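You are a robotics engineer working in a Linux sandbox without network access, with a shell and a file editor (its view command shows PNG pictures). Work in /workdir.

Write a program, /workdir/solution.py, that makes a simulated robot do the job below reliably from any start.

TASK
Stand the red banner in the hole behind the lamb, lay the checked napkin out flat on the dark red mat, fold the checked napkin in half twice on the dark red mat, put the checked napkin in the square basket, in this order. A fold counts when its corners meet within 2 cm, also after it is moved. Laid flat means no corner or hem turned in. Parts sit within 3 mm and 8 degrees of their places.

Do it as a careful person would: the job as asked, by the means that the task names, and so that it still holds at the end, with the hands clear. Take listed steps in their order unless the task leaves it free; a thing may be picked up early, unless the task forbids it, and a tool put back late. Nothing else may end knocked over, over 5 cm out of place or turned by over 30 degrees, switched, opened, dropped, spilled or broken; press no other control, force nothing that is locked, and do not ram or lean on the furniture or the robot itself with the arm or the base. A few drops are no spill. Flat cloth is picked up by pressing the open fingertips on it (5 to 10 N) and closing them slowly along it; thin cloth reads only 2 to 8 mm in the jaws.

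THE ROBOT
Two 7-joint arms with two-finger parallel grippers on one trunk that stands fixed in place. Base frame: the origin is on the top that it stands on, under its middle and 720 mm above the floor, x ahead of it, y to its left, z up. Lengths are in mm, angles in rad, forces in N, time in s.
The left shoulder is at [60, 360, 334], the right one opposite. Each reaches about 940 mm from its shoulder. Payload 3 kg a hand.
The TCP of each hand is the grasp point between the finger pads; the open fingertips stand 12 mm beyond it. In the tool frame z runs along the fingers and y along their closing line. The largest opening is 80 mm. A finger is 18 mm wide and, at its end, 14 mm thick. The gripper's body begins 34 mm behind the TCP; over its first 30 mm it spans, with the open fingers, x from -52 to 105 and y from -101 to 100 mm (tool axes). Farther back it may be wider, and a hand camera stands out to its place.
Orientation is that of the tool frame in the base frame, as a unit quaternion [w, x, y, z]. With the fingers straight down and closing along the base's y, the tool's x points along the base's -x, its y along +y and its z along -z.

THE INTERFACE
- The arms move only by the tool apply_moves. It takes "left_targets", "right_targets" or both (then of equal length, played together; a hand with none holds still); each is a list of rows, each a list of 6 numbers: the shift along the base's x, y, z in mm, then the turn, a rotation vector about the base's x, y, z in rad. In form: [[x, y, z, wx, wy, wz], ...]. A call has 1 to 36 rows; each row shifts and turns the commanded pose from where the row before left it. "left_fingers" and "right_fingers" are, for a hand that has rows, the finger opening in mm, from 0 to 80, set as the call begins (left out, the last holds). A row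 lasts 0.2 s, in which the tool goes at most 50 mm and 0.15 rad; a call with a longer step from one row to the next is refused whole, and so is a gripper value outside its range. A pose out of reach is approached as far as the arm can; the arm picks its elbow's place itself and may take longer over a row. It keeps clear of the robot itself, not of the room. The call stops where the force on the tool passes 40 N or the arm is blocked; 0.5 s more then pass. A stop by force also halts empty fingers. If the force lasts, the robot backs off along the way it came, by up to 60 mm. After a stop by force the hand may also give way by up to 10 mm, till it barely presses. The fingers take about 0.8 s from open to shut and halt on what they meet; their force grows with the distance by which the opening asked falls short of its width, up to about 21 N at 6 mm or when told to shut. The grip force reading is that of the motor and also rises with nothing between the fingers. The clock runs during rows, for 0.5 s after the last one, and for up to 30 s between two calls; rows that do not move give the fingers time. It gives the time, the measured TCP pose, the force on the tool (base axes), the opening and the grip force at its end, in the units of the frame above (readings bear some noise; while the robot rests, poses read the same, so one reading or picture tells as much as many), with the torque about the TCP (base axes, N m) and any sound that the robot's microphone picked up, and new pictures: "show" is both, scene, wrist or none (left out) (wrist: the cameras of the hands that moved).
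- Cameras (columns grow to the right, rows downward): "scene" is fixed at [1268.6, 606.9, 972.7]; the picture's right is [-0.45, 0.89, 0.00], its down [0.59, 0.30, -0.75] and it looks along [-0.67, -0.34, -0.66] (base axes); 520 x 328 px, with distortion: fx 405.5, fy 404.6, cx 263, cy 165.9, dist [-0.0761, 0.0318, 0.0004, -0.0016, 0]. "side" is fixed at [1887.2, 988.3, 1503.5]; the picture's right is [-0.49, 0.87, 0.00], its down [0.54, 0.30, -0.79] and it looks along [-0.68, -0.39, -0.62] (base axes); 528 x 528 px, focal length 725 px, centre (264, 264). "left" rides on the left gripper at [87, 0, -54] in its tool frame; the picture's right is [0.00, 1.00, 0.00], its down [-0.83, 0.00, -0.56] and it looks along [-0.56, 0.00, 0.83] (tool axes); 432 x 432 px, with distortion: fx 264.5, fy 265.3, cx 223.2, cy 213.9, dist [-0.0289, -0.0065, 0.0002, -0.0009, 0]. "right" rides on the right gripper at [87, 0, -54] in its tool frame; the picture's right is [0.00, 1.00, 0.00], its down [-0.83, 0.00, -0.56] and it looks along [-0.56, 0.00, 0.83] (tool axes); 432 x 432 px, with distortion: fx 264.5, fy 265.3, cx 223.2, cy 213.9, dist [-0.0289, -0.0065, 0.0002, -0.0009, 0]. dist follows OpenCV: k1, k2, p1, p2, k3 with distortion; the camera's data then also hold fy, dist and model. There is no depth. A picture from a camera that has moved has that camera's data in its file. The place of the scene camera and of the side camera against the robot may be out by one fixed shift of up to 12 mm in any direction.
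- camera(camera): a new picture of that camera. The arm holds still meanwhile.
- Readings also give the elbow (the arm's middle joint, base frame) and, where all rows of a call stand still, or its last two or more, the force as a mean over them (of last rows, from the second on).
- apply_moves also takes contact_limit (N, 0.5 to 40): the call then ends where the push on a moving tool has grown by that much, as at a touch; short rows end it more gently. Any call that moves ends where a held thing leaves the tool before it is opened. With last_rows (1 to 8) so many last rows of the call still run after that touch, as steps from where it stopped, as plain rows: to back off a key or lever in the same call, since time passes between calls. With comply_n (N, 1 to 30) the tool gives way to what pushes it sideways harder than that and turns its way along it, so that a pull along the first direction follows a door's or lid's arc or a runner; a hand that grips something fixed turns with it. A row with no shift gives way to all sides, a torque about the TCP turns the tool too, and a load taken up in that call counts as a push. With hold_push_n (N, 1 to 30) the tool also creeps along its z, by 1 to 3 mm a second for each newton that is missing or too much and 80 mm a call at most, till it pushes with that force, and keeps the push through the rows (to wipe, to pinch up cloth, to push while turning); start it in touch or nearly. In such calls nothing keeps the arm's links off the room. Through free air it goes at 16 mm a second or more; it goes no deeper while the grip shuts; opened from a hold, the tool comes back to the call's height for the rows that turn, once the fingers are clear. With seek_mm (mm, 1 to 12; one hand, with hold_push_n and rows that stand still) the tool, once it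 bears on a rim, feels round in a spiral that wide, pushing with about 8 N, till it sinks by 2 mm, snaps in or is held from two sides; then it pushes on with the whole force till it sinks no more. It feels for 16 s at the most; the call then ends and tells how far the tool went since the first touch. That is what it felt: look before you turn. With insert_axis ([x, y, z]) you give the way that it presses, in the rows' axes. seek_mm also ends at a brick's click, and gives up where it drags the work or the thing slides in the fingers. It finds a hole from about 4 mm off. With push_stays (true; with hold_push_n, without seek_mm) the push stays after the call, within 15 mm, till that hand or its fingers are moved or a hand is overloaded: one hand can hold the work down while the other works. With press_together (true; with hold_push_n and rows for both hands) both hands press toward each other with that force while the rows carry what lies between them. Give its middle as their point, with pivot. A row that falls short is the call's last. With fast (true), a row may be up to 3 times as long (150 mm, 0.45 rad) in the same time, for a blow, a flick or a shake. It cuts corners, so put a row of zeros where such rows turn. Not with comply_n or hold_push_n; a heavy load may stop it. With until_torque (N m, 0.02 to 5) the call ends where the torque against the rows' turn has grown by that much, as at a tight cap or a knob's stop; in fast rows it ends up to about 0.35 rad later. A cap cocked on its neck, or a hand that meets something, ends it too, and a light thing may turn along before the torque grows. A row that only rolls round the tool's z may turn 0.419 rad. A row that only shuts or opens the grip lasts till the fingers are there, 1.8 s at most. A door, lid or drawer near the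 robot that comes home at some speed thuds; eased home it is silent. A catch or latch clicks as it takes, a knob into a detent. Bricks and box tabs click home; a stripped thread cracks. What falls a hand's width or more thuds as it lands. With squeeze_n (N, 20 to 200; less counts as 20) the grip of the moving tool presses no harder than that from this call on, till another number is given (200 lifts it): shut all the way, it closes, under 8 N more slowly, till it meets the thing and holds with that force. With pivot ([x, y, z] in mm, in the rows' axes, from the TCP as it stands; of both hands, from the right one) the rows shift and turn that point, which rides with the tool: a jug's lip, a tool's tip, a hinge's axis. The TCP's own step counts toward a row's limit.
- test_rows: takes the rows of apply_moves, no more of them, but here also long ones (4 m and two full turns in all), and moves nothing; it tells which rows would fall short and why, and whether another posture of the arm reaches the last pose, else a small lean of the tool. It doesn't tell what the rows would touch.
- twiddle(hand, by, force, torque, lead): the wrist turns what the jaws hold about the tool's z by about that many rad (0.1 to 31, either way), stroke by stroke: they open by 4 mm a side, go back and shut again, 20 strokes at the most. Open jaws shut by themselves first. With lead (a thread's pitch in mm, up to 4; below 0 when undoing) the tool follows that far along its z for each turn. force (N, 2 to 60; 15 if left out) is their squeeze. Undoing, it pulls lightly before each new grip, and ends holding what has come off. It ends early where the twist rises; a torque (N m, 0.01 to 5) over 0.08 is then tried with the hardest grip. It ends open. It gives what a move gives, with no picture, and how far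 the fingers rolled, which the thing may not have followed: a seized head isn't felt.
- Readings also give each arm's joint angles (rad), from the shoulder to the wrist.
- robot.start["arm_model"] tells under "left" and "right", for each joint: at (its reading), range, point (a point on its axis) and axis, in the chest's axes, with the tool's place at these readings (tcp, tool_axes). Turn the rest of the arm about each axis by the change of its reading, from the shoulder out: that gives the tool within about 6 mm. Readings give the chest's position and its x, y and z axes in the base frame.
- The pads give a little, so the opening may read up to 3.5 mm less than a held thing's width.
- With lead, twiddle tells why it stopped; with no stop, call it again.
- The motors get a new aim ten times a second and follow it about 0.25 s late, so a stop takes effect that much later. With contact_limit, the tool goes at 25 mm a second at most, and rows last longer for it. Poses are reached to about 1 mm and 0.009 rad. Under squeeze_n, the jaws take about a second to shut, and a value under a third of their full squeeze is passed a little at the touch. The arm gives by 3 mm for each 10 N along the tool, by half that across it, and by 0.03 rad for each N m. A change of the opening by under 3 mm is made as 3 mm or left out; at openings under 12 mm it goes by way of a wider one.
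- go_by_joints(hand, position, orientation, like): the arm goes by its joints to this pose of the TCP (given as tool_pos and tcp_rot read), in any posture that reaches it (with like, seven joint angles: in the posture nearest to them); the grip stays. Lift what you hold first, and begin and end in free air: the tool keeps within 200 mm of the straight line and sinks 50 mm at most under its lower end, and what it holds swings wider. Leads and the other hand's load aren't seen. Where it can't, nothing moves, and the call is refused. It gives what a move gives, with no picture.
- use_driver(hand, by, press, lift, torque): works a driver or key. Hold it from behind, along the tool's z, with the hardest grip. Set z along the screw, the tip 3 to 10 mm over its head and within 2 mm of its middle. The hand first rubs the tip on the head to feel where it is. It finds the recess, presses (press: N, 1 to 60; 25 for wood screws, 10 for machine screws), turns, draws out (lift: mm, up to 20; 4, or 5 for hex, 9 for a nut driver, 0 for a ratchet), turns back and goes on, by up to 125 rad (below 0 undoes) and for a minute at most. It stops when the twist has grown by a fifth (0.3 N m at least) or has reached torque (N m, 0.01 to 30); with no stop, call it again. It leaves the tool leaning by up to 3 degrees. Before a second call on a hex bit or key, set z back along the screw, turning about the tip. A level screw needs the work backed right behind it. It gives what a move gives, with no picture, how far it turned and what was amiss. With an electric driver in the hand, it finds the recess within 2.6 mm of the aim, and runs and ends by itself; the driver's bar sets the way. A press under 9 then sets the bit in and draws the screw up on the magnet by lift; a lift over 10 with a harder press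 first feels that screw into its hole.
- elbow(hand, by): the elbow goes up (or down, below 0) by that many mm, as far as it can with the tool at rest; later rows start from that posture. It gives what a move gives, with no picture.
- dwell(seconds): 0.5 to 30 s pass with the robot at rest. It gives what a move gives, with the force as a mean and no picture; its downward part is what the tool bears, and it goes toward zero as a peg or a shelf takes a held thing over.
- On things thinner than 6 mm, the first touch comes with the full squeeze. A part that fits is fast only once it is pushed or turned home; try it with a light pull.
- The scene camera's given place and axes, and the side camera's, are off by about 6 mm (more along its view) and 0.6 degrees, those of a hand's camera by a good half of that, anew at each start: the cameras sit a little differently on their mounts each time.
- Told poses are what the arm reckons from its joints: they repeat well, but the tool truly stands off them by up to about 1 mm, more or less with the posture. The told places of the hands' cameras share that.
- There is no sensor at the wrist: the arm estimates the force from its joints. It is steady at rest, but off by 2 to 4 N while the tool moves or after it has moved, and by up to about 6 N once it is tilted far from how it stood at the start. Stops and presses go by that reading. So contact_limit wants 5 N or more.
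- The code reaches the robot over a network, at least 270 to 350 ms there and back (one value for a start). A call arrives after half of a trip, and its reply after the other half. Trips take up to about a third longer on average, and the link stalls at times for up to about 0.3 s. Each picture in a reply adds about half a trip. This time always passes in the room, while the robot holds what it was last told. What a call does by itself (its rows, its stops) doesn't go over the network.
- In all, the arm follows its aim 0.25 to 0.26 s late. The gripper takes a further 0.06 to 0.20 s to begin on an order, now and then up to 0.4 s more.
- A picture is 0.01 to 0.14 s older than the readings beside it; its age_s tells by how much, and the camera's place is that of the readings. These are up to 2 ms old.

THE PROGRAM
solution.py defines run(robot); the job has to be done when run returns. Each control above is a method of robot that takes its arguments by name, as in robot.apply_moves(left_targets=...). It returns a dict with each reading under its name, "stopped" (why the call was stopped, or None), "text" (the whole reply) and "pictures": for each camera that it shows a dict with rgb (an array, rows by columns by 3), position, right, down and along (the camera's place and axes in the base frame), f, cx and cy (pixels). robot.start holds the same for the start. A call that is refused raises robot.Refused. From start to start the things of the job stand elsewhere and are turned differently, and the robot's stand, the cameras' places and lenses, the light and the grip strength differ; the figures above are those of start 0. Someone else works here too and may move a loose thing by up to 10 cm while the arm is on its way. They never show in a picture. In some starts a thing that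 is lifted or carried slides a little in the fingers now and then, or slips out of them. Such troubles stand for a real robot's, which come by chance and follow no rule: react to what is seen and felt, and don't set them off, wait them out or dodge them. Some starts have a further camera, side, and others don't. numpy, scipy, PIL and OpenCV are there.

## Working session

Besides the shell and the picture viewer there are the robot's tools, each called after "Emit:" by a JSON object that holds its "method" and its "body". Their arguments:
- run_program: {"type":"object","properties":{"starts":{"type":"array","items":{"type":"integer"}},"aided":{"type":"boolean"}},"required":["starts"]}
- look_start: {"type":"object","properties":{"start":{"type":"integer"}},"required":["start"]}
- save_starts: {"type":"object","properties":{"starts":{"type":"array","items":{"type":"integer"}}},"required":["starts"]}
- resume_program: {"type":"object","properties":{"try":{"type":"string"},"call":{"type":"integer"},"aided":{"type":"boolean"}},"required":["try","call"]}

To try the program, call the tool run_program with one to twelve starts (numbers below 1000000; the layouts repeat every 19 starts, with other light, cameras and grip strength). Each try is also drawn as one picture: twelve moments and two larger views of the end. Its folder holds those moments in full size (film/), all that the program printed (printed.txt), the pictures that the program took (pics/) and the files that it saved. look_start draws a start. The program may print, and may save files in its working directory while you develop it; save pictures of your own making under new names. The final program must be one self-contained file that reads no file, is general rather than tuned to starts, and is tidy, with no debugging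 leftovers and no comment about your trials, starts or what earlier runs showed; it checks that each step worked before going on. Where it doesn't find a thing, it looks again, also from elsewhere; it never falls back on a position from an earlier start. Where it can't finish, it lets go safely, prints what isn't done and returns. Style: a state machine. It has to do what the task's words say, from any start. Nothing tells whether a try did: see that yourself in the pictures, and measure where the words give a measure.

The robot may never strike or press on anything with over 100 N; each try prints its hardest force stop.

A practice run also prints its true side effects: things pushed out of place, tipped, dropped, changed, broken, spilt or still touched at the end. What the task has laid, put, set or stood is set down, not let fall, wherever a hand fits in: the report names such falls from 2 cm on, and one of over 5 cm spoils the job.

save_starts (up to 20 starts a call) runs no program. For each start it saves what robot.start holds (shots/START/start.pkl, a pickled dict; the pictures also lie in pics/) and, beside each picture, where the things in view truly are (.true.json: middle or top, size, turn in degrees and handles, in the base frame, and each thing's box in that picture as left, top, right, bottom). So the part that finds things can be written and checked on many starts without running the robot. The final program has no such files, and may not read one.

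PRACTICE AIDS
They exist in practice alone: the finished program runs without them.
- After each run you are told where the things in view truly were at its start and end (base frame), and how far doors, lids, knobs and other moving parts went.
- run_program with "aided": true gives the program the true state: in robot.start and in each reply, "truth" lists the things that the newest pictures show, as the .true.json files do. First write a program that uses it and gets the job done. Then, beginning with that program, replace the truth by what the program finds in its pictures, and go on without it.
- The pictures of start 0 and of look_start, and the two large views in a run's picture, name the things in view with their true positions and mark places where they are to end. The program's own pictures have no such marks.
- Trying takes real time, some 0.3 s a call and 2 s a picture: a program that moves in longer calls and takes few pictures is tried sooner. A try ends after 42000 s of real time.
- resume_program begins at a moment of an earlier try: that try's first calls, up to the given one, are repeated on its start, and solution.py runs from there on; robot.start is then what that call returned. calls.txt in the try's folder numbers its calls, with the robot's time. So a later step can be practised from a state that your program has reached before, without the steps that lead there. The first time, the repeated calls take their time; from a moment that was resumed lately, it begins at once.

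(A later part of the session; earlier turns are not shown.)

```bash
cd /workdir; ls; ls dev tmp | head -150; wc -l src/*.py; cat src/a_core.py
```

```text
__pycache__
dev
mk.sh
pics
runs
shots
solution.py
src
start0
tmp
dev:
b2.py
base.py
bias.py
bl.py
cam.py
cs.py
e1.py
e10.py
e11.py
e12.py
e13.py
e14.py
e15.py
e16.py
e17.py
e18.py
e19.py
e2.py
e20.py
e21.py
e3.py
e4.py
e5.py
e6.py
e7.py
e8.py
e9.py
ed.py
f2.py
film.py
fl.py
fm.py
fs.py
fz.py
hf.py
hv.py
iv.py
ivs.sh
k.py
kin.py
l2.sh
lg.sh
lib.py
log.py
ls.py
mont.py
ph.py
pp.py
qv.py
res.py
rp.py
sc.py
sets.py
st.py
summ.py
t1.py
t2.py
t3.py
t4.py
t5.py
t6.py
t7.py
tw.py
wp.py
ws.sh
x.py
x1.py
x10.py
x11.py
x12.py
x13.py
x14.py
x15.py
x16.py
x17.py
x18.py
x19.py
x2.py
x20.py
x21.py
x22.py
x23.py
x24.py
x25.py
x26.py
x27.py
x28.py
x29.py
x3.py
x30.py
x31.py
x32.py
x33.py
x34.py
x4.py
x5.py
x6.py
x7.py
x8.py
x9.py

tmp:
a.png
b.png
j.py
m.png
m1.png
m2.png
m_96.png
m_97.png
m_98.png
r010_start2.png
r011_start2.png
r012_start2.png
r013_start2.png
r014_start2.png
r015_start2.png
r016_start2.png
r017_start2.png
r021_start2.png
r022_start2.png
res_.py
src_070
src_087
src_095
src_106
  265 src/a_core.py
  334 src/b_vision.py
  157 src/c_cloth.py
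  529 src/d_job.py
 1285 total
"""Stand the banner behind the lamb, spread the napkin, fold it twice and put it in the basket.

A state machine: each state looks, acts, checks the outcome and names the next state.
All looking is done with the left hand's camera. Lengths are in mm, angles in degrees.
"""
from collections import Counter
from contextlib import suppress
from itertools import combinations, permutations

import cv2
import numpy as np
from scipy import ndimage
from scipy.spatial.transform import Rotation

LEFT, RIGHT = 'left', 'right'
BOTH = (LEFT, RIGHT)
UP = np.array([0.0, 0.0, 1.0])

# The robot
SHOULDER = {LEFT: np.array([60.0, 360.0]), RIGHT: np.array([60.0, -360.0])}
MIN_REACH, MAX_REACH = 300.0, 780.0       # from under the shoulder, with the fingers down
CAMERA_IN_TOOL = np.array([87.0, 0.0, -54.0])
CAMERA_TILT = 34.0                        # between the camera's view and the fingers
PADS_IN_TOOL = np.array([1.2, 0.0, 1.7])  # midway between the open pads' outlines
PADS_APART = 89.0
RIGHT_REST = np.array([480.0, -480.0, 300.0])
LANE_X = 635.0                            # the free strip along the table's far edge
TRAVEL_Z = 200.0                          # the fingers clear everything on the table

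# The things
MAT_SIZE, MAT_TOP = (520.0, 600.0), 4.0
BASKET_SIDE, BASKET_RIM, BASKET_FLOOR = 220.0, 30.0, 5.0
HOLE_RADIUS, HOLE_TOP, HOLE_DEPTH = 4.6, 22.0, 17.0
POLE_RADIUS, POLE_LENGTH = 4.0, 131.0     # from the foot to the middle of the ball
BALL_RADIUS, BALL_HEIGHT = 5.0, 138.0
CROSS_OUT, CROSS_HEIGHT = 20.0, 111.0     # the flag's cross, out from under the ball
BLOCK_TOP, BLOCK_LEAN = 24.0, 3.5         # in its block the banner leans toward its flag
GRIP_BELOW_BALL, POLE_PITCH = 18.0, 20.0  # how the hand holds the pole
NAPKIN_SIDE, CLOTH = 300.0, 1.3


class Setback(Exception):
    """A step did not work as planned; the state machine decides how to go on."""


class Slipped(Setback):
    """The robot stopped because something left the fingers."""


# ---------------------------------------------------------------- geometry

def norm(v):
    return float(np.linalg.norm(v))


def unit(v):
    return np.asarray(v, float) / max(norm(v), 1e-9)


def at(p, z):
    """The point above or below p at height z."""
    return np.array([p[0], p[1], z], float)


def heading(angle):
    return np.array([np.cos(np.radians(angle)), np.sin(np.radians(angle))])


def bearing(v):
    return float(np.degrees(np.arctan2(v[1], v[0])))


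def nearest_turn(angle, near, period=360.0):
    return (angle - near + period / 2) % period - period / 2 + near


def angle_between(a, b):
    return float(np.degrees(np.arccos(np.clip(unit(a) @ unit(b), -1, 1))))


def resample(path, step):
    """Points along a path, a step apart."""
    run = np.r_[0, np.cumsum(np.linalg.norm(np.diff(path, axis=0), axis=1))]
    return np.stack([np.interp(np.arange(0, run[-1], step), run, c) for c in path.T], 1)


def turn_onto(a, b):
    """The smallest rotation that takes direction a to direction b."""
    axis = unit(np.cross(a, b))
    return Rotation.from_rotvec(axis * np.radians(angle_between(a, b))).as_matrix()


def tool(yaw=0.0, pitch=0.0, roll=0.0):
    """Fingers down and closing across the yaw's heading; pitch leans the wrist along it."""
    turn = Rotation.from_euler('ZYX', [yaw, pitch, roll], degrees=True).as_matrix()
    return turn @ np.diag([-1.0, 1.0, -1.0])


def easy_yaw(hand, place):
    """The middle of the yaws that a hand can take over a place."""
    return bearing(place[:2] - SHOULDER[hand]) + (-45 if hand == LEFT else 45)


def reach(hand, place):
    return norm(place[:2] - SHOULDER[hand])


def overhead(hand, place, z):
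    """The point at height z that a hand can reach and that is most nearly over a place."""
    return at(SHOULDER[hand] + max(reach(hand, place), MIN_REACH + 20) * unit(place[:2] - SHOULDER[hand]), z)


def can_press(hand, place):
    """Close to its shoulder an arm does not press steadily."""
    return 460 < reach(hand, place) < MAX_REACH


# ---------------------------------------------------------------- arms

class Arms:
    """Moves the hands through absolute poses and keeps the latest readings."""

    MAX_ROWS, MAX_TURN = 36, 0.13

    def __init__(self, robot):
        self.robot = robot
        self.reply = robot.start
        self.aim = {}
        self.forget_aims(BOTH)

    def forget_aims(self, hands):
        self.aim.update({h: (self.position(h), self.rotation(h)) for h in hands})

    def position(self, hand):
        return np.array(self.reply[hand + '_tool_pos'], float)

    def rotation(self, hand):
        w, x, y, z = self.reply[hand + '_tcp_rot']
        return Rotation.from_quat([x, y, z, w]).as_matrix()

    def opening(self, hand):
        return float(self.reply[hand + '_gripper_width'])

    def force(self, hand):
        return np.array(self.reply[hand + '_wrist_force'], float)

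    def send(self, rows, fingers=None, **options):
        """One call of rows for each hand; raises Setback if it ends early."""
        for hand in rows:
            options[hand + '_targets'] = [[float(x) for x in row] for row in rows[hand]]
            if fingers is not None:
                options[hand + '_fingers'] = float(fingers)
        try:
            self.reply = self.robot.apply_moves(**options)
        except self.robot.Refused as refusal:
            self.forget_aims(rows)
            raise Setback(f'a move was refused: {refusal}') from None
        if self.reply['stopped']:
            self.forget_aims(rows)
            kind = Slipped if 'left the tool' in self.reply['stopped'] else Setback
            raise kind(self.reply['stopped'].split(';')[0])

    def follow(self, paths, step=45.0, fingers=None, picture=False, slack=12.0):
        """Lead each hand through its (position, rotation) waypoints; None keeps the last one.

        step is the length of a row: one number, or one for each waypoint.
        """
        aim = {h: self.aim[h] for h in paths}
        rows = {h: [] for h in paths}
        legs = list(zip(*paths.values()))
        for leg, length in zip(legs, np.broadcast_to(step, len(legs))):
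            change = {}
            for hand, (p, r) in zip(paths, leg):
                p0, r0 = aim[hand]
                aim[hand] = (p0 if p is None else np.array(p, float), r0 if r is None else r)
                turn = Rotation.from_matrix(aim[hand][1] @ r0.T).as_rotvec()
                change[hand] = np.r_[aim[hand][0] - p0, turn]
            need = max(max(norm(c[:3]) / length, norm(c[3:]) / self.MAX_TURN) for c in change.values())
            count = max(1, int(np.ceil(need)))
            for hand in paths:
                rows[hand] += [change[hand] / count] * count
        total = len(next(iter(rows.values())))
        for first in range(0, total, self.MAX_ROWS):
            last = first + self.MAX_ROWS
            options = {'show': 'wrist'} if picture and last >= total else {}
            self.send({h: r[first:last] for h, r in rows.items()}, None if first else fingers, **options)
        self.aim.update(aim)
        for hand, (p, r) in aim.items():
            askew = Rotation.from_matrix(r @ self.rotation(hand).T).magnitude()
            if norm(p - self.position(hand)) > slack or askew > 0.1:
                self.forget_aims(paths)
                raise Setback(f'the {hand} hand fell short of its aim')

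    def go(self, hand, position=None, rotation=None, **options):
        self.follow({hand: [(position, rotation)]}, **options)

    def shift(self, shifts, **options):
        self.follow({h: [(self.aim[h][0] + d, None)] for h, d in shifts.items()}, **options)

    def rise(self, hands, z, **options):
        """Bring those of the hands that are lower up to z."""
        low = [h for h in hands if self.aim[h][0][2] < z - 1]
        if low:
            self.follow({h: [(at(self.aim[h][0], np.clip(45, self.aim[h][0][2], z)), None),
                             (overhead(h, self.aim[h][0], z), None)] for h in low}, **options)

    def travel(self, hand, position, rotation, **options):
        """Go to a pose over the top of everything on the table, turning the way the wrist can."""
        poses = self.aim[hand], (position, rotation)
        here, there = (p if p[2] > TRAVEL_Z else overhead(hand, p, TRAVEL_Z) for p, _ in poses)
        yaws = [nearest_turn(bearing(r[:, 1]) - 90, easy_yaw(hand, p)) for p, r in poses]
        midway = [((here + there) / 2, tool(np.mean(yaws)))] if np.ptp(yaws) > 150 else []
        self.follow({hand: [(here, None), *midway, (there, rotation), (position, None), (None, None)]}, **options)

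    def raise_elbow(self, hand):
        if abs(self.reply[hand + '_joint angles'][2]) > 0.6:
            with suppress(self.robot.Refused):
                self.reply = self.robot.elbow(hand=hand, by=200)

    def untwist(self, hand):
        """Bring an arm that has wound itself up back to the posture that it began in."""
        start, joints = self.robot.start, np.array(self.reply[hand + '_joint angles'])
        if abs(joints[2]) > 1.2 or abs(joints[6] + np.pi / 4) > 2.7:
            with suppress(Setback):
                self.rise([hand], 300)
            with suppress(self.robot.Refused):
                self.reply = self.robot.go_by_joints(
                    hand=hand, position=list(at(SHOULDER[hand] + (420, 0), 300)), orientation=[0, 0, 1, 0],
                    like=list(start[hand + '_joint angles']))
            self.forget_aims([hand])

    def set_fingers(self, hands, opening):
        self.send({h: [np.zeros(6)] for h in hands}, opening)

    def move_jaws(self, shifts, opening):
        """Bring the fingers to an opening in steps while each hand shifts, so that one fingertip can stand still."""
        now = max(self.opening(h) for h in shifts)
        steps = max(1, int(abs(opening - now) / 11.5))
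        for width in np.linspace(now, opening, steps + 1)[1:]:
            with suppress(Slipped):
                self.follow({h: [(self.aim[h][0] + d / steps, None), (None, None)] for h, d in shifts.items()},
                            fingers=width)


class Ridge:
    """Both hands, back to back, with a ridge of cloth between them; turn is the bearing from left to right."""

    def __init__(self, arms, length, turn, pitch):
        self.arms, self.length, self.turn, self.pitch = arms, length, turn, pitch

    def lead(self, origin, facing, waypoints, **options):
        """Lead the ridge's middle through waypoints: how far from the origin toward facing, and how high."""
        self.arms.follow({hand: [(at(origin + ahead * heading(facing) - (self.length / 2 + 1) * heading(yaw), z),
                                  tool(yaw, self.pitch)) for ahead, z in waypoints]
                          for hand, yaw in zip(BOTH, (self.turn, self.turn + 180))}, **options)


def towing(path, course, trail=80.0, step=15.0):
    """Points along a path, each with the bearing of a thing that trails behind it."""
    path = np.array(path, float)
    tail = path[0] - trail * heading(course)
    for point in resample(path, step)[1:]:
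        course = bearing(point - tail)
        tail = point - trail * heading(course)
        yield point, course
```

```bash
cd /workdir; cat src/d_job.py
```

```text
# ---------------------------------------------------------------- the job

class Job:
    """The state machine. Each state is a method that returns the next state, or None at the end."""

    STEPS = ('stand the banner in the hole behind the lamb', 'lay the napkin out flat on the mat',
             'fold the napkin in half', 'fold the napkin in half again', 'put the napkin in the basket')
    VISITS = {'survey': 2, 'find_banner': 6, 'take_banner': 5, 'plant_banner': 5, 'inspect_napkin': 14}

    def __init__(self, robot):
        self.arms = Arms(robot)
        self.white = None
        self.mount_error = np.zeros(3)
        self.mat = self.basket = self.hole = self.ball = self.flag = self.napkin = None
        self.trailing = 0.0
        self.steps_done = 0
        self.visits = Counter()
        self.history = ['start']

    def run(self, state=None):
        state, setbacks = state or self.survey, 0
        while state:
            name = state.__name__
            self.visits[name] += 1
            self.history.append(name)
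            if self.visits[name] > self.VISITS.get(name, 5) or setbacks > 3:
                print(f'Giving up: {name} does not succeed.')
                break
            try:
                state, setbacks = state(), 0
            except Setback as setback:
                print(f'{name}: {setback}')
                self.let_go()
                setbacks += 1
                state = self.survey if name == 'survey' else self.inspect_napkin if self.steps_done else self.find_banner
        for step in self.STEPS[self.steps_done:]:
            print(f'Not done: {step}.')

    def let_go(self):
        """Set down what the hands hold and take them clear."""
        arms = self.arms
        shut = [h for h in BOTH if arms.opening(h) < 15]
        with suppress(Setback):
            if self.steps_done and shut and all(self.mat.holds(arms.position(h)[:2]) for h in shut):
                arms.follow({h: [(at(arms.position(h), min(arms.position(h)[2], 45)), None)] for h in shut}, step=20)
        for opening, height in ((44, 90), (80, TRAVEL_Z)):
            with suppress(Setback):
                arms.set_fingers(BOTH, opening)
            with suppress(Setback):
                arms.rise(BOTH, height)
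        for hand in BOTH:
            arms.untwist(hand)

    # ---- looking

    def view(self):
        return View(self.arms.reply, self.white, self.mount_error)

    def look_from(self, camera, yaw, pitch):
        rotation = tool(yaw, pitch)
        self.arms.travel(LEFT, camera - rotation @ CAMERA_IN_TOOL, rotation, fingers=80, picture=True)
        return self.view()

    def look_down(self, place, height, yaw=0.0, pitch=CAMERA_TILT):
        return self.look_from(at(place, height), yaw, pitch)

    def look_aslant(self, point, distance, yaw):
        tilt = np.radians(CAMERA_TILT)
        return self.look_from(point + distance * at(-np.sin(tilt) * heading(yaw), np.cos(tilt)), yaw, 0)

    def search(self, what, find, first=None):
        """Look over the table from one place after another until find succeeds."""
        middle = -150.0 if self.mat is None else self.mat.centre[1]
        places = [(440, middle + 480), (540, middle + 380), (420, middle + 250), (420, middle + 60), (400, middle + 600)]
        for place in ([] if first is None else [first]) + places:
            found = find(self.look_down(place, 520))
            if found is not None:
                return found
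        raise Setback(f'{what} is not to be seen')

    def rest_right_arm(self):
        if norm(self.arms.aim[RIGHT][0] - RIGHT_REST) > 20:
            self.arms.travel(RIGHT, RIGHT_REST, tool())

    def survey(self):
        """Learn the light, the mat's place and how the camera sits on the hand."""
        self.rest_right_arm()
        self.white = np.ones(3)
        self.white = self.search('the table', table_colour)
        mat = find_mat(self.view()) or self.search('the mat', find_mat)
        place = np.array([mat.centre[0], mat.corners()[:, 1].max() - MAT_SIZE[1] / 2])
        for aside in (80, 20, -40):
            error = find_mount_error(self.look_down(place + (-20, aside), 220))
            if error is not None:
                self.mount_error = self.mount_error + error
                break
        else:
            raise Setback('the finger pads do not show against the mat')
        for height in (520, 570):
            self.mat = find_mat(self.look_down(place + (0, 40), height))
            if self.mat and np.abs(self.mat.size - MAT_SIZE).max() < 40:
                return self.find_banner
            place = self.mat.centre if self.mat else place
        raise Setback('the mat does not show whole')

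    # ---- the banner

    def outward(self, place):
        return bearing(place[:2] - SHOULDER[LEFT])

    def locate_hole(self, lamb):
        for turn, out in ((0, 50), (-40, 90), (30, 20)):
            yaw = self.outward(lamb)
            hole = find_hole(self.look_down(lamb[:2] + out * heading(yaw), 290, yaw + turn))
            if hole is not None:
                return hole
        raise Setback('the hole behind the lamb is not to be seen')

    def locate_upright_banner(self, place):
        """The ball and the flag's bearing of a banner that stands at about this place, or None."""
        views = []
        for turn in (20, -50, -90, 55):
            views.append(self.look_near(at(place, CROSS_HEIGHT), self.outward(place) + turn))
            ball = find_ball(views, place)
            flag = None if ball is None else find_flag(views, ball)
            if flag is not None:
                return ball, flag
        return None

    def look_near(self, point, yaw):
        return self.look_from(point + at(-90 * heading(yaw), 180), yaw, 15)

    def find_banner(self):
        lamb = self.search('the lamb', find_lamb)
        block = find_block(self.view())
        if block is None:
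            block = self.search("the banner's block", find_block)
        self.hole = self.locate_hole(lamb)
        found = self.locate_upright_banner(block)
        if found is None:
            raise Setback('the banner does not stand in its block')
        self.ball, self.flag = found
        return self.take_banner

    def take_banner(self):
        """Grip the pole just under its ball, the flag between the fingers, and draw it out."""
        arms = self.arms
        yaw = nearest_turn(self.flag, self.outward(self.ball) - 45, 180)
        axis = unit(at(np.tan(np.radians(BLOCK_LEAN)) * heading(self.flag), 1))
        rotation = turn_onto(UP, axis) @ tool(yaw, POLE_PITCH)
        arms.travel(LEFT, self.ball + 40 * axis, rotation, fingers=44, picture=True)
        view = self.view()
        spots = yellow_spots(view, self.ball, self.ball[2], 6)
        if not spots:
            raise Setback('the banner is no longer where it was')
        ball = view.on_level(spots[0], self.ball[2])
        arms.follow({LEFT: [(ball - GRIP_BELOW_BALL * axis, None), (None, None)]}, step=15, picture=True)
        view = self.view()
        seen = find_held_ball(view)
        if seen is None or norm(seen - view.pixel(ball)) > 25:
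            raise Setback('the banner is not between the fingers')
        arms.set_fingers([LEFT], 0)
        if not 5 < arms.opening(LEFT) < 12:
            raise Setback('the fingers did not close on the pole')
        arms.shift({LEFT: 60 * axis}, step=10)
        return self.plant_banner

    def plant_banner(self):
        """Bring the pole's foot over the hole by sight and lower it until it bears."""
        arms = self.arms
        rotation = tool(self.outward(self.hole), POLE_PITCH)
        hover = at(self.hole, HOLE_TOP + POLE_LENGTH - GRIP_BELOW_BALL + 42)
        arms.follow({LEFT: [(hover + 6 * UP, rotation), (hover, None), (None, None)]}, step=30, picture=True)
        for _ in range(6):
            view = self.view()
            pole, hole = find_held_pole(view), find_hole(view)
            if pole is None or hole is None:
                raise Setback('the pole or the hole does not show')
            self.hole = hole
            foot, axis = pole
            if angle_between(axis, UP) > 3 or norm((hole - foot)[:2]) > 8:
                turn = turn_onto(axis, UP)
                arms.follow({LEFT: [(hole + 42 * UP + turn @ (view.tool_position - foot), turn @ view.tool_rotation),
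                                    (None, None)]}, step=15, picture=True)
                continue
            arms.shift({LEFT: hole + 5 * UP - foot}, step=10)
            sunk = self.lower_until_touch(HOLE_DEPTH + 9) - 5
            if sunk > HOLE_DEPTH - 6:
                arms.shift({LEFT: 2 * UP})
                arms.set_fingers([LEFT], 44)
                arms.shift({LEFT: 60 * UP}, step=15)
                return self.check_banner
            arms.follow({LEFT: [(view.tool_position, None), (None, None)]}, step=10, picture=True)
        raise Setback('the pole does not go into the hole')

    def lower_until_touch(self, depth):
        """Lower the left hand slowly until it meets something; returns how far it went."""
        top = self.arms.position(LEFT)[2]
        try:
            self.arms.send({LEFT: [[0, 0, -depth / 30, 0, 0, 0]] * 30}, contact_limit=7)
        except Setback:
            pass
        position, rotation = self.arms.aim[LEFT]
        self.arms.aim[LEFT] = (at(position, self.arms.position(LEFT)[2]), rotation)
        return top - self.arms.position(LEFT)[2]

    def check_banner(self):
        found = self.locate_upright_banner(self.hole)
        if found is None or angle_between(found[0] - self.hole + HOLE_DEPTH * UP, UP) > 8:
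            raise Setback('the banner does not stand in the hole')
        self.ball = found[0]
        self.steps_done = 1
        return self.inspect_napkin

    # ---- the napkin

    def locate_napkin(self):
        def from_afar(view):
            return find_napkin(view, [self.mat], MAT_TOP, 440, 2)

        napkin = self.napkin
        for attempt in range(4):
            if napkin is None:
                napkin = self.search('the napkin', from_afar)
            place, size = (napkin.box.centre, norm(napkin.box.size)) if isinstance(napkin, Napkin) else napkin
            height = np.clip(0.9 * size + 60 * attempt, 290, 480)
            out = place - (25 * attempt, 0) - SHOULDER[LEFT]
            view = self.look_down(SHOULDER[LEFT] + min(norm(out), 660) * unit(out), height, 0, 18)
            napkin = find_napkin(view, [self.mat, self.basket], MAT_TOP + CLOTH)
            if napkin and napkin.whole and norm(napkin.box.centre - place) < 90:
                return napkin
        raise Setback('the napkin does not show whole')

    def work_place(self):
        """Where on the mat both arms reach well."""
        x, y = self.mat.centre
        return np.array([np.clip(465, x - 75, x + 75), np.clip(-30, y - 110, y + 110)])

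    def inspect_napkin(self):
        self.rest_right_arm()
        napkin = self.napkin = self.locate_napkin()
        self.steps_done, reached = 1, self.steps_done
        if not self.mat.holds(napkin.outline, 60):
            return self.shake_out_napkin if self.visits['fetch_napkin'] > 1 or self.basket else self.fetch_napkin
        last = self.history[-2]
        if last == 'spread_napkin' and napkin.share > 0.78 and napkin.side(self.trailing + 180).in_reach():
            return self.smooth_napkin
        if self.mat.holds(napkin.outline):
            if napkin.is_flat():
                self.steps_done = 2
                return self.fold_once
            if reached >= 2 and napkin.is_folded(1):
                self.steps_done = 3
                return self.fold_again
            if reached >= 3 and napkin.is_folded(2):
                self.steps_done = 4
                return self.tow_to_basket
        if last == 'smooth_napkin' and napkin.share > 0.92 and napkin.bluntest_corner().blunt > 7:
            return self.stroke_corner
        if napkin.best_hem(self.trailing) and self.history[-6:].count('spread_napkin') < 3:
            return self.spread_napkin
        if napkin.diagonal() and self.history[-2:].count('open_napkin') == 0:
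            return self.open_napkin
        return self.shake_out_napkin

    def press(self, poses, opening, level=MAT_TOP + CLOTH, depth=2.0):
        """Set the open fingertips on cloth whose top lies at that level; the arm gives by depth."""
        arms, paths, touch = self.arms, {}, {}
        for hand, (place, rotation) in poses.items():
            if norm(arms.aim[hand][0] - at(place, 50)) > 120:
                arms.travel(hand, at(place, TRAVEL_Z), rotation, fingers=opening)
                arms.raise_elbow(hand)
        arms.follow({h: [(at(place, level + 45), rotation)] * 3 for h, (place, rotation) in poses.items()}, fingers=opening)
        arms.forget_aims(poses)
        for hand, (place, rotation) in poses.items():
            z = touch[hand] = level + 0.3 - min(rotation[2] @ (x, 0, 12) for x in (-9, 9))
            paths[hand] = [(at(place, z + above), rotation) for above in (8, 3, -depth, -depth)]
        try:
            arms.follow(paths, step=[16, 2.5, 0.8, 1])
        except Setback:
            if any(norm(arms.position(h) - at(poses[h][0], touch[h])) > 3 for h in poses):
                raise

    def pinch(self, poses, opening, level=MAT_TOP + CLOTH, depth=2.0):
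        """Press the open fingertips on the cloth and shut them along it."""
        arms = self.arms
        self.press(poses, opening, level, depth)
        tremor = [[0.02 * (-1) ** i, 0, 0, 0, 0, 0] for i in range(6)]
        try:
            arms.send({h: tremor for h in poses}, 0)
        except Setback:
            arms.set_fingers(poses, 0)

    def check_holding(self, hands):
        for hand in hands:
            if self.arms.opening(hand) < 1.2:
                raise Setback(f'the {hand} hand holds no cloth')

    def pinch_ridge(self, grips, opening):
        """Pinch up a ridge between two grips and lift it a little; over a short ridge the wrists lean apart."""
        grips = deal(grips)
        across = grips[RIGHT][0] - grips[LEFT][0]
        pitch = np.interp(norm(across), (120, 215, 280), (-23, -16, 0))
        self.pinch({hand: (place, tool(nearest_turn(bearing(closing) + 90, bearing(across) + turn, 180), pitch))
                    for turn, (hand, (place, closing)) in zip((0, 180), grips.items())}, opening)
        self.arms.rise(BOTH, 34, step=8)
        self.check_holding(BOTH)
        return Ridge(self.arms, norm(across), bearing(across), pitch)

    def ground(self, place):
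        """The height of what the napkin lies on at a place."""
        return BASKET_FLOOR if self.basket and self.basket.holds(place) else MAT_TOP * self.mat.holds(place, 20)

    def gather(self, place, rotation, opening=80):
        """Shut the left hand's fingers on a corner from both sides, which takes all its layers."""
        self.pinch({LEFT: (place, rotation)}, opening, self.ground(place), depth=PAR('gd',0.7) if can_press(LEFT, place) else -0.3)

    def fetch_napkin(self):
        """Draw the napkin over the mat by one corner, which opens the hems that trail."""
        arms, napkin = self.arms, self.napkin
        corner = napkin.corner_toward(heading(-45))
        place = corner.point + 38 * corner.ahead + 20 * corner.behind
        level = self.ground(place) + CLOTH
        self.pinch({LEFT: (place, tool(nearest_turn(bearing(corner.ahead) - 90, -30, 180)))}, 50, level)
        arms.rise([LEFT], 50, step=10)
        self.check_holding([LEFT])
        y = self.mat.centre[1]
        arms.follow({LEFT: [((640, y + 200, 50), None), ((520, y + 20, 50), tool(-30)),
                            ((370, y - 90, 45), tool(-50)), ((380, y - 83, 22), None)]}, step=25)
        arms.set_fingers([LEFT], 30)
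        self.napkin, self.trailing = (np.array([480, y + 50]), 450), 0
        return self.inspect_napkin

    def fingers_fit(self, corner):
        """Whether the open left hand can stand over a corner, clear of the basket's rim and the banner."""
        place = corner.point + 30 * corner.inward
        tips = [place + a * corner.inward + b * left_of(corner.inward) for a in (-12, 12) for b in (-54, 0, 54)]
        on_rim = self.basket and any(self.basket.holds(t, 6) for t in tips) and not self.basket.holds(tips, -10)
        return not on_rim and MIN_REACH + 20 < reach(LEFT, place) < MAX_REACH and norm(place - self.hole[:2]) > 150

    def shake_out_napkin(self):
        """Let the napkin hang from one corner and lay it out lengthwise, which shows the opposite corner."""
        arms, napkin = self.arms, self.napkin
        corners = list(filter(self.fingers_fit, napkin.corners()))
        corners = corners or list(filter(self.fingers_fit, map(napkin.corner_toward, heading(np.arange(8) * 45).T)))
        if not corners:
            raise Setback('no corner of the napkin can be reached')
        corner = min(corners, key=lambda c: c.inward @ heading(self.trailing) - 2 * can_press(LEFT, c.point))
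        self.trailing += 100
        place = corner.point + 34 * corner.inward
        yaw = nearest_turn(bearing(corner.inward), easy_yaw(LEFT, place), 180)
        if can_press(LEFT, place):
            self.pinch({LEFT: (place, tool(yaw))}, 40, self.ground(place) + CLOTH)
        else:
            self.gather(corner.point + 26 * corner.inward, tool(yaw))
        arms.rise([LEFT], 50, step=10)
        self.check_holding([LEFT])
        y = max(-230, self.mat.centre[1] - 170)
        arms.follow({LEFT: [(at(place, 430), None), ((620, max(place[1], y + 280), 430), tool(-60)),
                            ((660, y + 580, 430), None), (None, None)]}, step=25)
        self.check_holding([LEFT])
        path = (660, 540, 380), (620, 300, 110), (570, 150, 45), (520, 0, 45), (523, 8, 24)
        arms.follow({LEFT: [((x, y + ahead, z), None) for x, ahead, z in path]}, step=25)
        arms.set_fingers([LEFT], 50)
        self.napkin, self.trailing = (np.array([560, y + 170]), 450), 80
        return self.inspect_napkin

    def open_napkin(self):
        """Hang the napkin from two opposite corners and lay it down as a triangle, which shows two hems."""
        ridge = self.pinch_ridge(self.napkin.diagonal(), 44)
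        place = self.work_place()
        ridge.turn = -90
        self.lay_doubled(ridge, place - (70, 20), 0, 212)
        self.napkin, self.trailing = (place + (50, -20), 470), 180
        return self.inspect_napkin

    def spread_napkin(self):
        """Hang the napkin from the two corners of one hem and draw it out over the mat."""
        arms, hem = self.arms, self.napkin.best_hem(self.trailing)
        ridge = self.pinch_ridge(hem.corner_grips(), 47)
        ridge.turn, facing = (-90, 0) if nearest_turn(hem.facing - ridge.turn, 0) > 0 else (0, -90)
        place = self.work_place()
        ridge.lead(place, facing, [(-30, 200), (-170, 310), (-170, 310)], step=25)
        self.check_holding(BOTH)
        ridge.lead(place, facing, [(-170, 270), (-125, 225), (45, 75), (108, 36), (98, 25), (100, 20), (100, 16), (112, 16)],
                   step=[20, 20, 20, 20, 4, 2, 0.8, 4])
        arms.move_jaws({h: at(38 * heading(facing), 0) for h in BOTH}, 66)
        arms.rise(BOTH, TRAVEL_Z, step=25)
        self.napkin, self.trailing = (place, 425), facing + 180
        return self.inspect_napkin

    def smooth_napkin(self):
        """Set a fingertip on each corner of the hem that was laid last, and draw the cloth taut."""
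        facing = self.trailing + 180
        hem = self.napkin.side(facing)
        slack = [max(NAPKIN_SIDE - self.napkin.side(facing + turn).length, 0) for turn in (-90, 90)]
        strokes = [(length + PAR('so',10)) * heading(self.napkin.box.yaw + facing) + apart * hem.along
                   for length, apart in zip(slack, (-PAR('sa',6), PAR('sa',6)))]
        grips = deal([(*grip, stroke) for grip, stroke in zip(hem.corner_grips(PAR('sd',-12)), strokes)])
        across = bearing(grips[RIGHT][0] - grips[LEFT][0])
        self.press({hand: (grips[hand][0], tool(across + turn)) for hand, turn in zip(BOTH, (0, 180))}, 30)
        self.arms.shift({hand: at(grips[hand][2], 0) for hand in BOTH}, step=2)
        self.arms.rise(BOTH, TRAVEL_Z, step=25)
        return self.inspect_napkin

    def stroke_corner(self):
        """Brush a corner that stands up or is turned in outward with the shut fingers."""
        corner = self.napkin.bluntest_corner()
        stroke = [at(corner.ideal + inset * corner.inward, z) for inset, z in ((55, 26), (50, 21), (10, 21), (10, 60))]
        self.arms.travel(RIGHT, at(stroke[0], 50), tool(90, -15), fingers=0)
        self.arms.follow({RIGHT: [(point, None) for point in stroke]}, step=4)
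        return self.inspect_napkin

    def lay_doubled(self, ridge, start, facing, drop=150.0):
        """Lift a ridge till both halves hang free, and lay them down together from start on."""
        ridge.turn = nearest_turn(0, ridge.turn, 90)
        self.arms.rise(BOTH, drop + 20, step=18)
        ridge.lead(start, facing, [(0, drop + 20)] * 5, step=20)
        self.check_holding(BOTH)
        descent = drop * np.array([(0.07, 1.03), (0.47, 0.88), (0.8, 0.67), (1.1, 0.39)])
        ridge.lead(start, facing, [*descent, (drop + 45, 30), (drop + 65, 24), (drop + 75, PAR('zlay',22))],
                   step=[14] * 6 + [4])
        self.arms.move_jaws({h: at(PAR('fwd',10) * heading(facing), 0) for h in BOTH}, 28)
        self.arms.rise(BOTH, TRAVEL_Z, step=25)

    def fold_once(self):
        """Lift the napkin by the middles of two opposite hems and lay it down doubled."""
        ridge = self.pinch_ridge([self.napkin.side(facing).middle_grip(12) for facing in (0, 180)], 43)
        place = self.work_place()
        self.lay_doubled(ridge, place + (0, 145), -90)
        self.napkin, self.trailing = (place, 410), 90
        return self.inspect_napkin

    def fold_again(self):
        """Lift the strip by the middles of its long sides and lay it down doubled."""
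        hems = self.napkin.side(90)
        grip, _ = hems.middle_grip(PAR('il',4), PAR('ol',2))
        opposite = grip + PAR('len',124) * left_of(hems.along) - PAR('on',1) * hems.along
        ridge = self.pinch_ridge([(grip, hems.along), (opposite, hems.along)], 46)
        place = self.work_place()
        self.lay_doubled(ridge, place - (100, 0), 0)
        self.napkin, self.trailing = (place + (60, 0), 220), 135
        return self.inspect_napkin

    def look_at_corner(self, place, yaw, move):
        """A close outline of the folded napkin round a corner, with the hand behind it."""
        rotation = tool(yaw, 20)
        move(LEFT, at(place, 150) - rotation @ CAMERA_IN_TOOL, rotation, fingers=80)
        self.arms.go(LEFT, picture=True)
        view = self.view()
        napkin = find_napkin(view, [self.mat, self.basket], self.ground(place) + 2 * CLOTH, 120, 0.5)
        if napkin is None:
            raise Setback("the napkin's corners are not where they were")
        return napkin

    def tow_to_basket(self):
        """Take the four corners together, tow the napkin round the banner's block and draw it in over the rim."""
        arms = self.arms
        basket = self.basket = self.search('the basket', find_basket)
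        course = self.napkin.box.yaw + 135
        place = self.napkin.corner_toward(heading(course)).point
        napkin = self.look_at_corner(place, course + 180, arms.travel)
        if np.ptp(napkin.tips(course) @ heading(course + 90)) > 16:
            napkin = self.nip_corners(napkin, course, course + 180)
        start = napkin.nose(course, PAR('nose',72)) + 9 * heading(course)
        self.gather(start, tool(course + 180))
        arms.rise([LEFT], 26, step=4, picture=True)
        self.check_holding([LEFT])
        goal, entry = basket.centre + (PAR('gx',-54), -28) @ basket.axes, basket.yaw + 21

        def before(distance):
            return goal + distance * heading(entry)

        gate = before(262)
        lane = [start, start + (-10, 30), start + (10, 60), start + (70, 70), (LANE_X - 40, start[1] + 80),
                (LANE_X, start[1] + 140), (LANE_X, gate[1] - 60), (LANE_X - 20, gate[1]), gate + (30, 8), gate]
        arms.follow({LEFT: [(at(p, 26), tool(course + 180)) for p, course in towing(lane, course)]}, step=16)
        self.check_holding([LEFT])
        descent = (((228, 70), (155, 70), (108, 62), (60, 50), (20, 36), (0, 20)), ((235, 30), (212, 52), (140, 52), (100, 46), (50, 40), (20, 32), (0, 20)))[PAR('low',0)]
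        arms.follow({LEFT: [(at(before(distance), z), tool(entry, 5)) for distance, z in descent]}, step=10)
        arms.set_fingers([LEFT], 44)
        arms.go(LEFT, at(before(10), 60), step=15)
        place, course = before(-20), basket.yaw + 207
        self.pat_corners(place, course, entry)
        napkin = self.look_at_corner(place, entry, arms.go)
        for _ in range(PAR('n',2)):
            napkin = self.nip_corners(napkin, course, entry)
        return self.check_basket

    def pat_corners(self, place, course, yaw):
        """Pat down the four corners that the grip has left standing, from behind toward their tips."""
        arms, rotation, level = self.arms, tool(yaw, 5), self.ground(place)
        arms.follow({LEFT: [(at(place - 45 * heading(course), 66), rotation)] * 3}, fingers=14)
        pats = (45, 25), (45, 17), (45, 45), (28, 45), (28, 25), (28, 17), (28, 36), (20, 36), (10, 17), (10, 17), (14, 42)
        arms.follow({LEFT: [(at(place - behind * heading(course), level + z), None) for behind, z in pats]},
                    step=[4 if z < 20 else 12 for _, z in pats])

    def nip_corners(self, napkin, course, yaw):
        """Push the tips of the four corners onto one another from both sides; returns the new outline."""
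        axes, across = np.array([heading(course), heading(course + 90)]), heading(course + 90)
        ahead, aside = (napkin.tips(course) @ axes.T).T
        PAR('s%d=' % np.ptp(aside) + _short(), 0)
        line = min(ahead.max() - 8, ahead.min() - 2)
        left, right = max(aside + ahead - line), min(aside - ahead + line)
        place = (line, (left + right) / 2) @ axes
        if self.basket.holds(place):
            place = self.basket.nearest(place, (-41, -60))
        self.pinch({LEFT: (place, tool(yaw, 5))}, np.clip(left - right + 14, 46, 46 if self.basket.holds(place) else 70), self.ground(place), depth=-0.3)
        with suppress(Slipped):
            self.arms.set_fingers([LEFT], 30)
        self.arms.go(LEFT, at(place, 48), step=15)
        napkin = self.look_at_corner(place, yaw, self.arms.go)
        PAR('n%d=' % np.ptp(napkin.tips(course) @ across) + _short(), 0)
        return napkin

    def check_basket(self):
        self.basket = self.search('the basket', find_basket, first=self.basket.centre)
        self.napkin = (self.basket.centre, BASKET_SIDE)
        napkin = self.napkin = self.locate_napkin()
        if not (self.basket.holds(napkin.outline, 12) and napkin.is_folded(2)):
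            raise Setback('the napkin does not lie folded in the basket')
        self.steps_done = 5
        return None


def run(robot):
    Job(robot).run()
```

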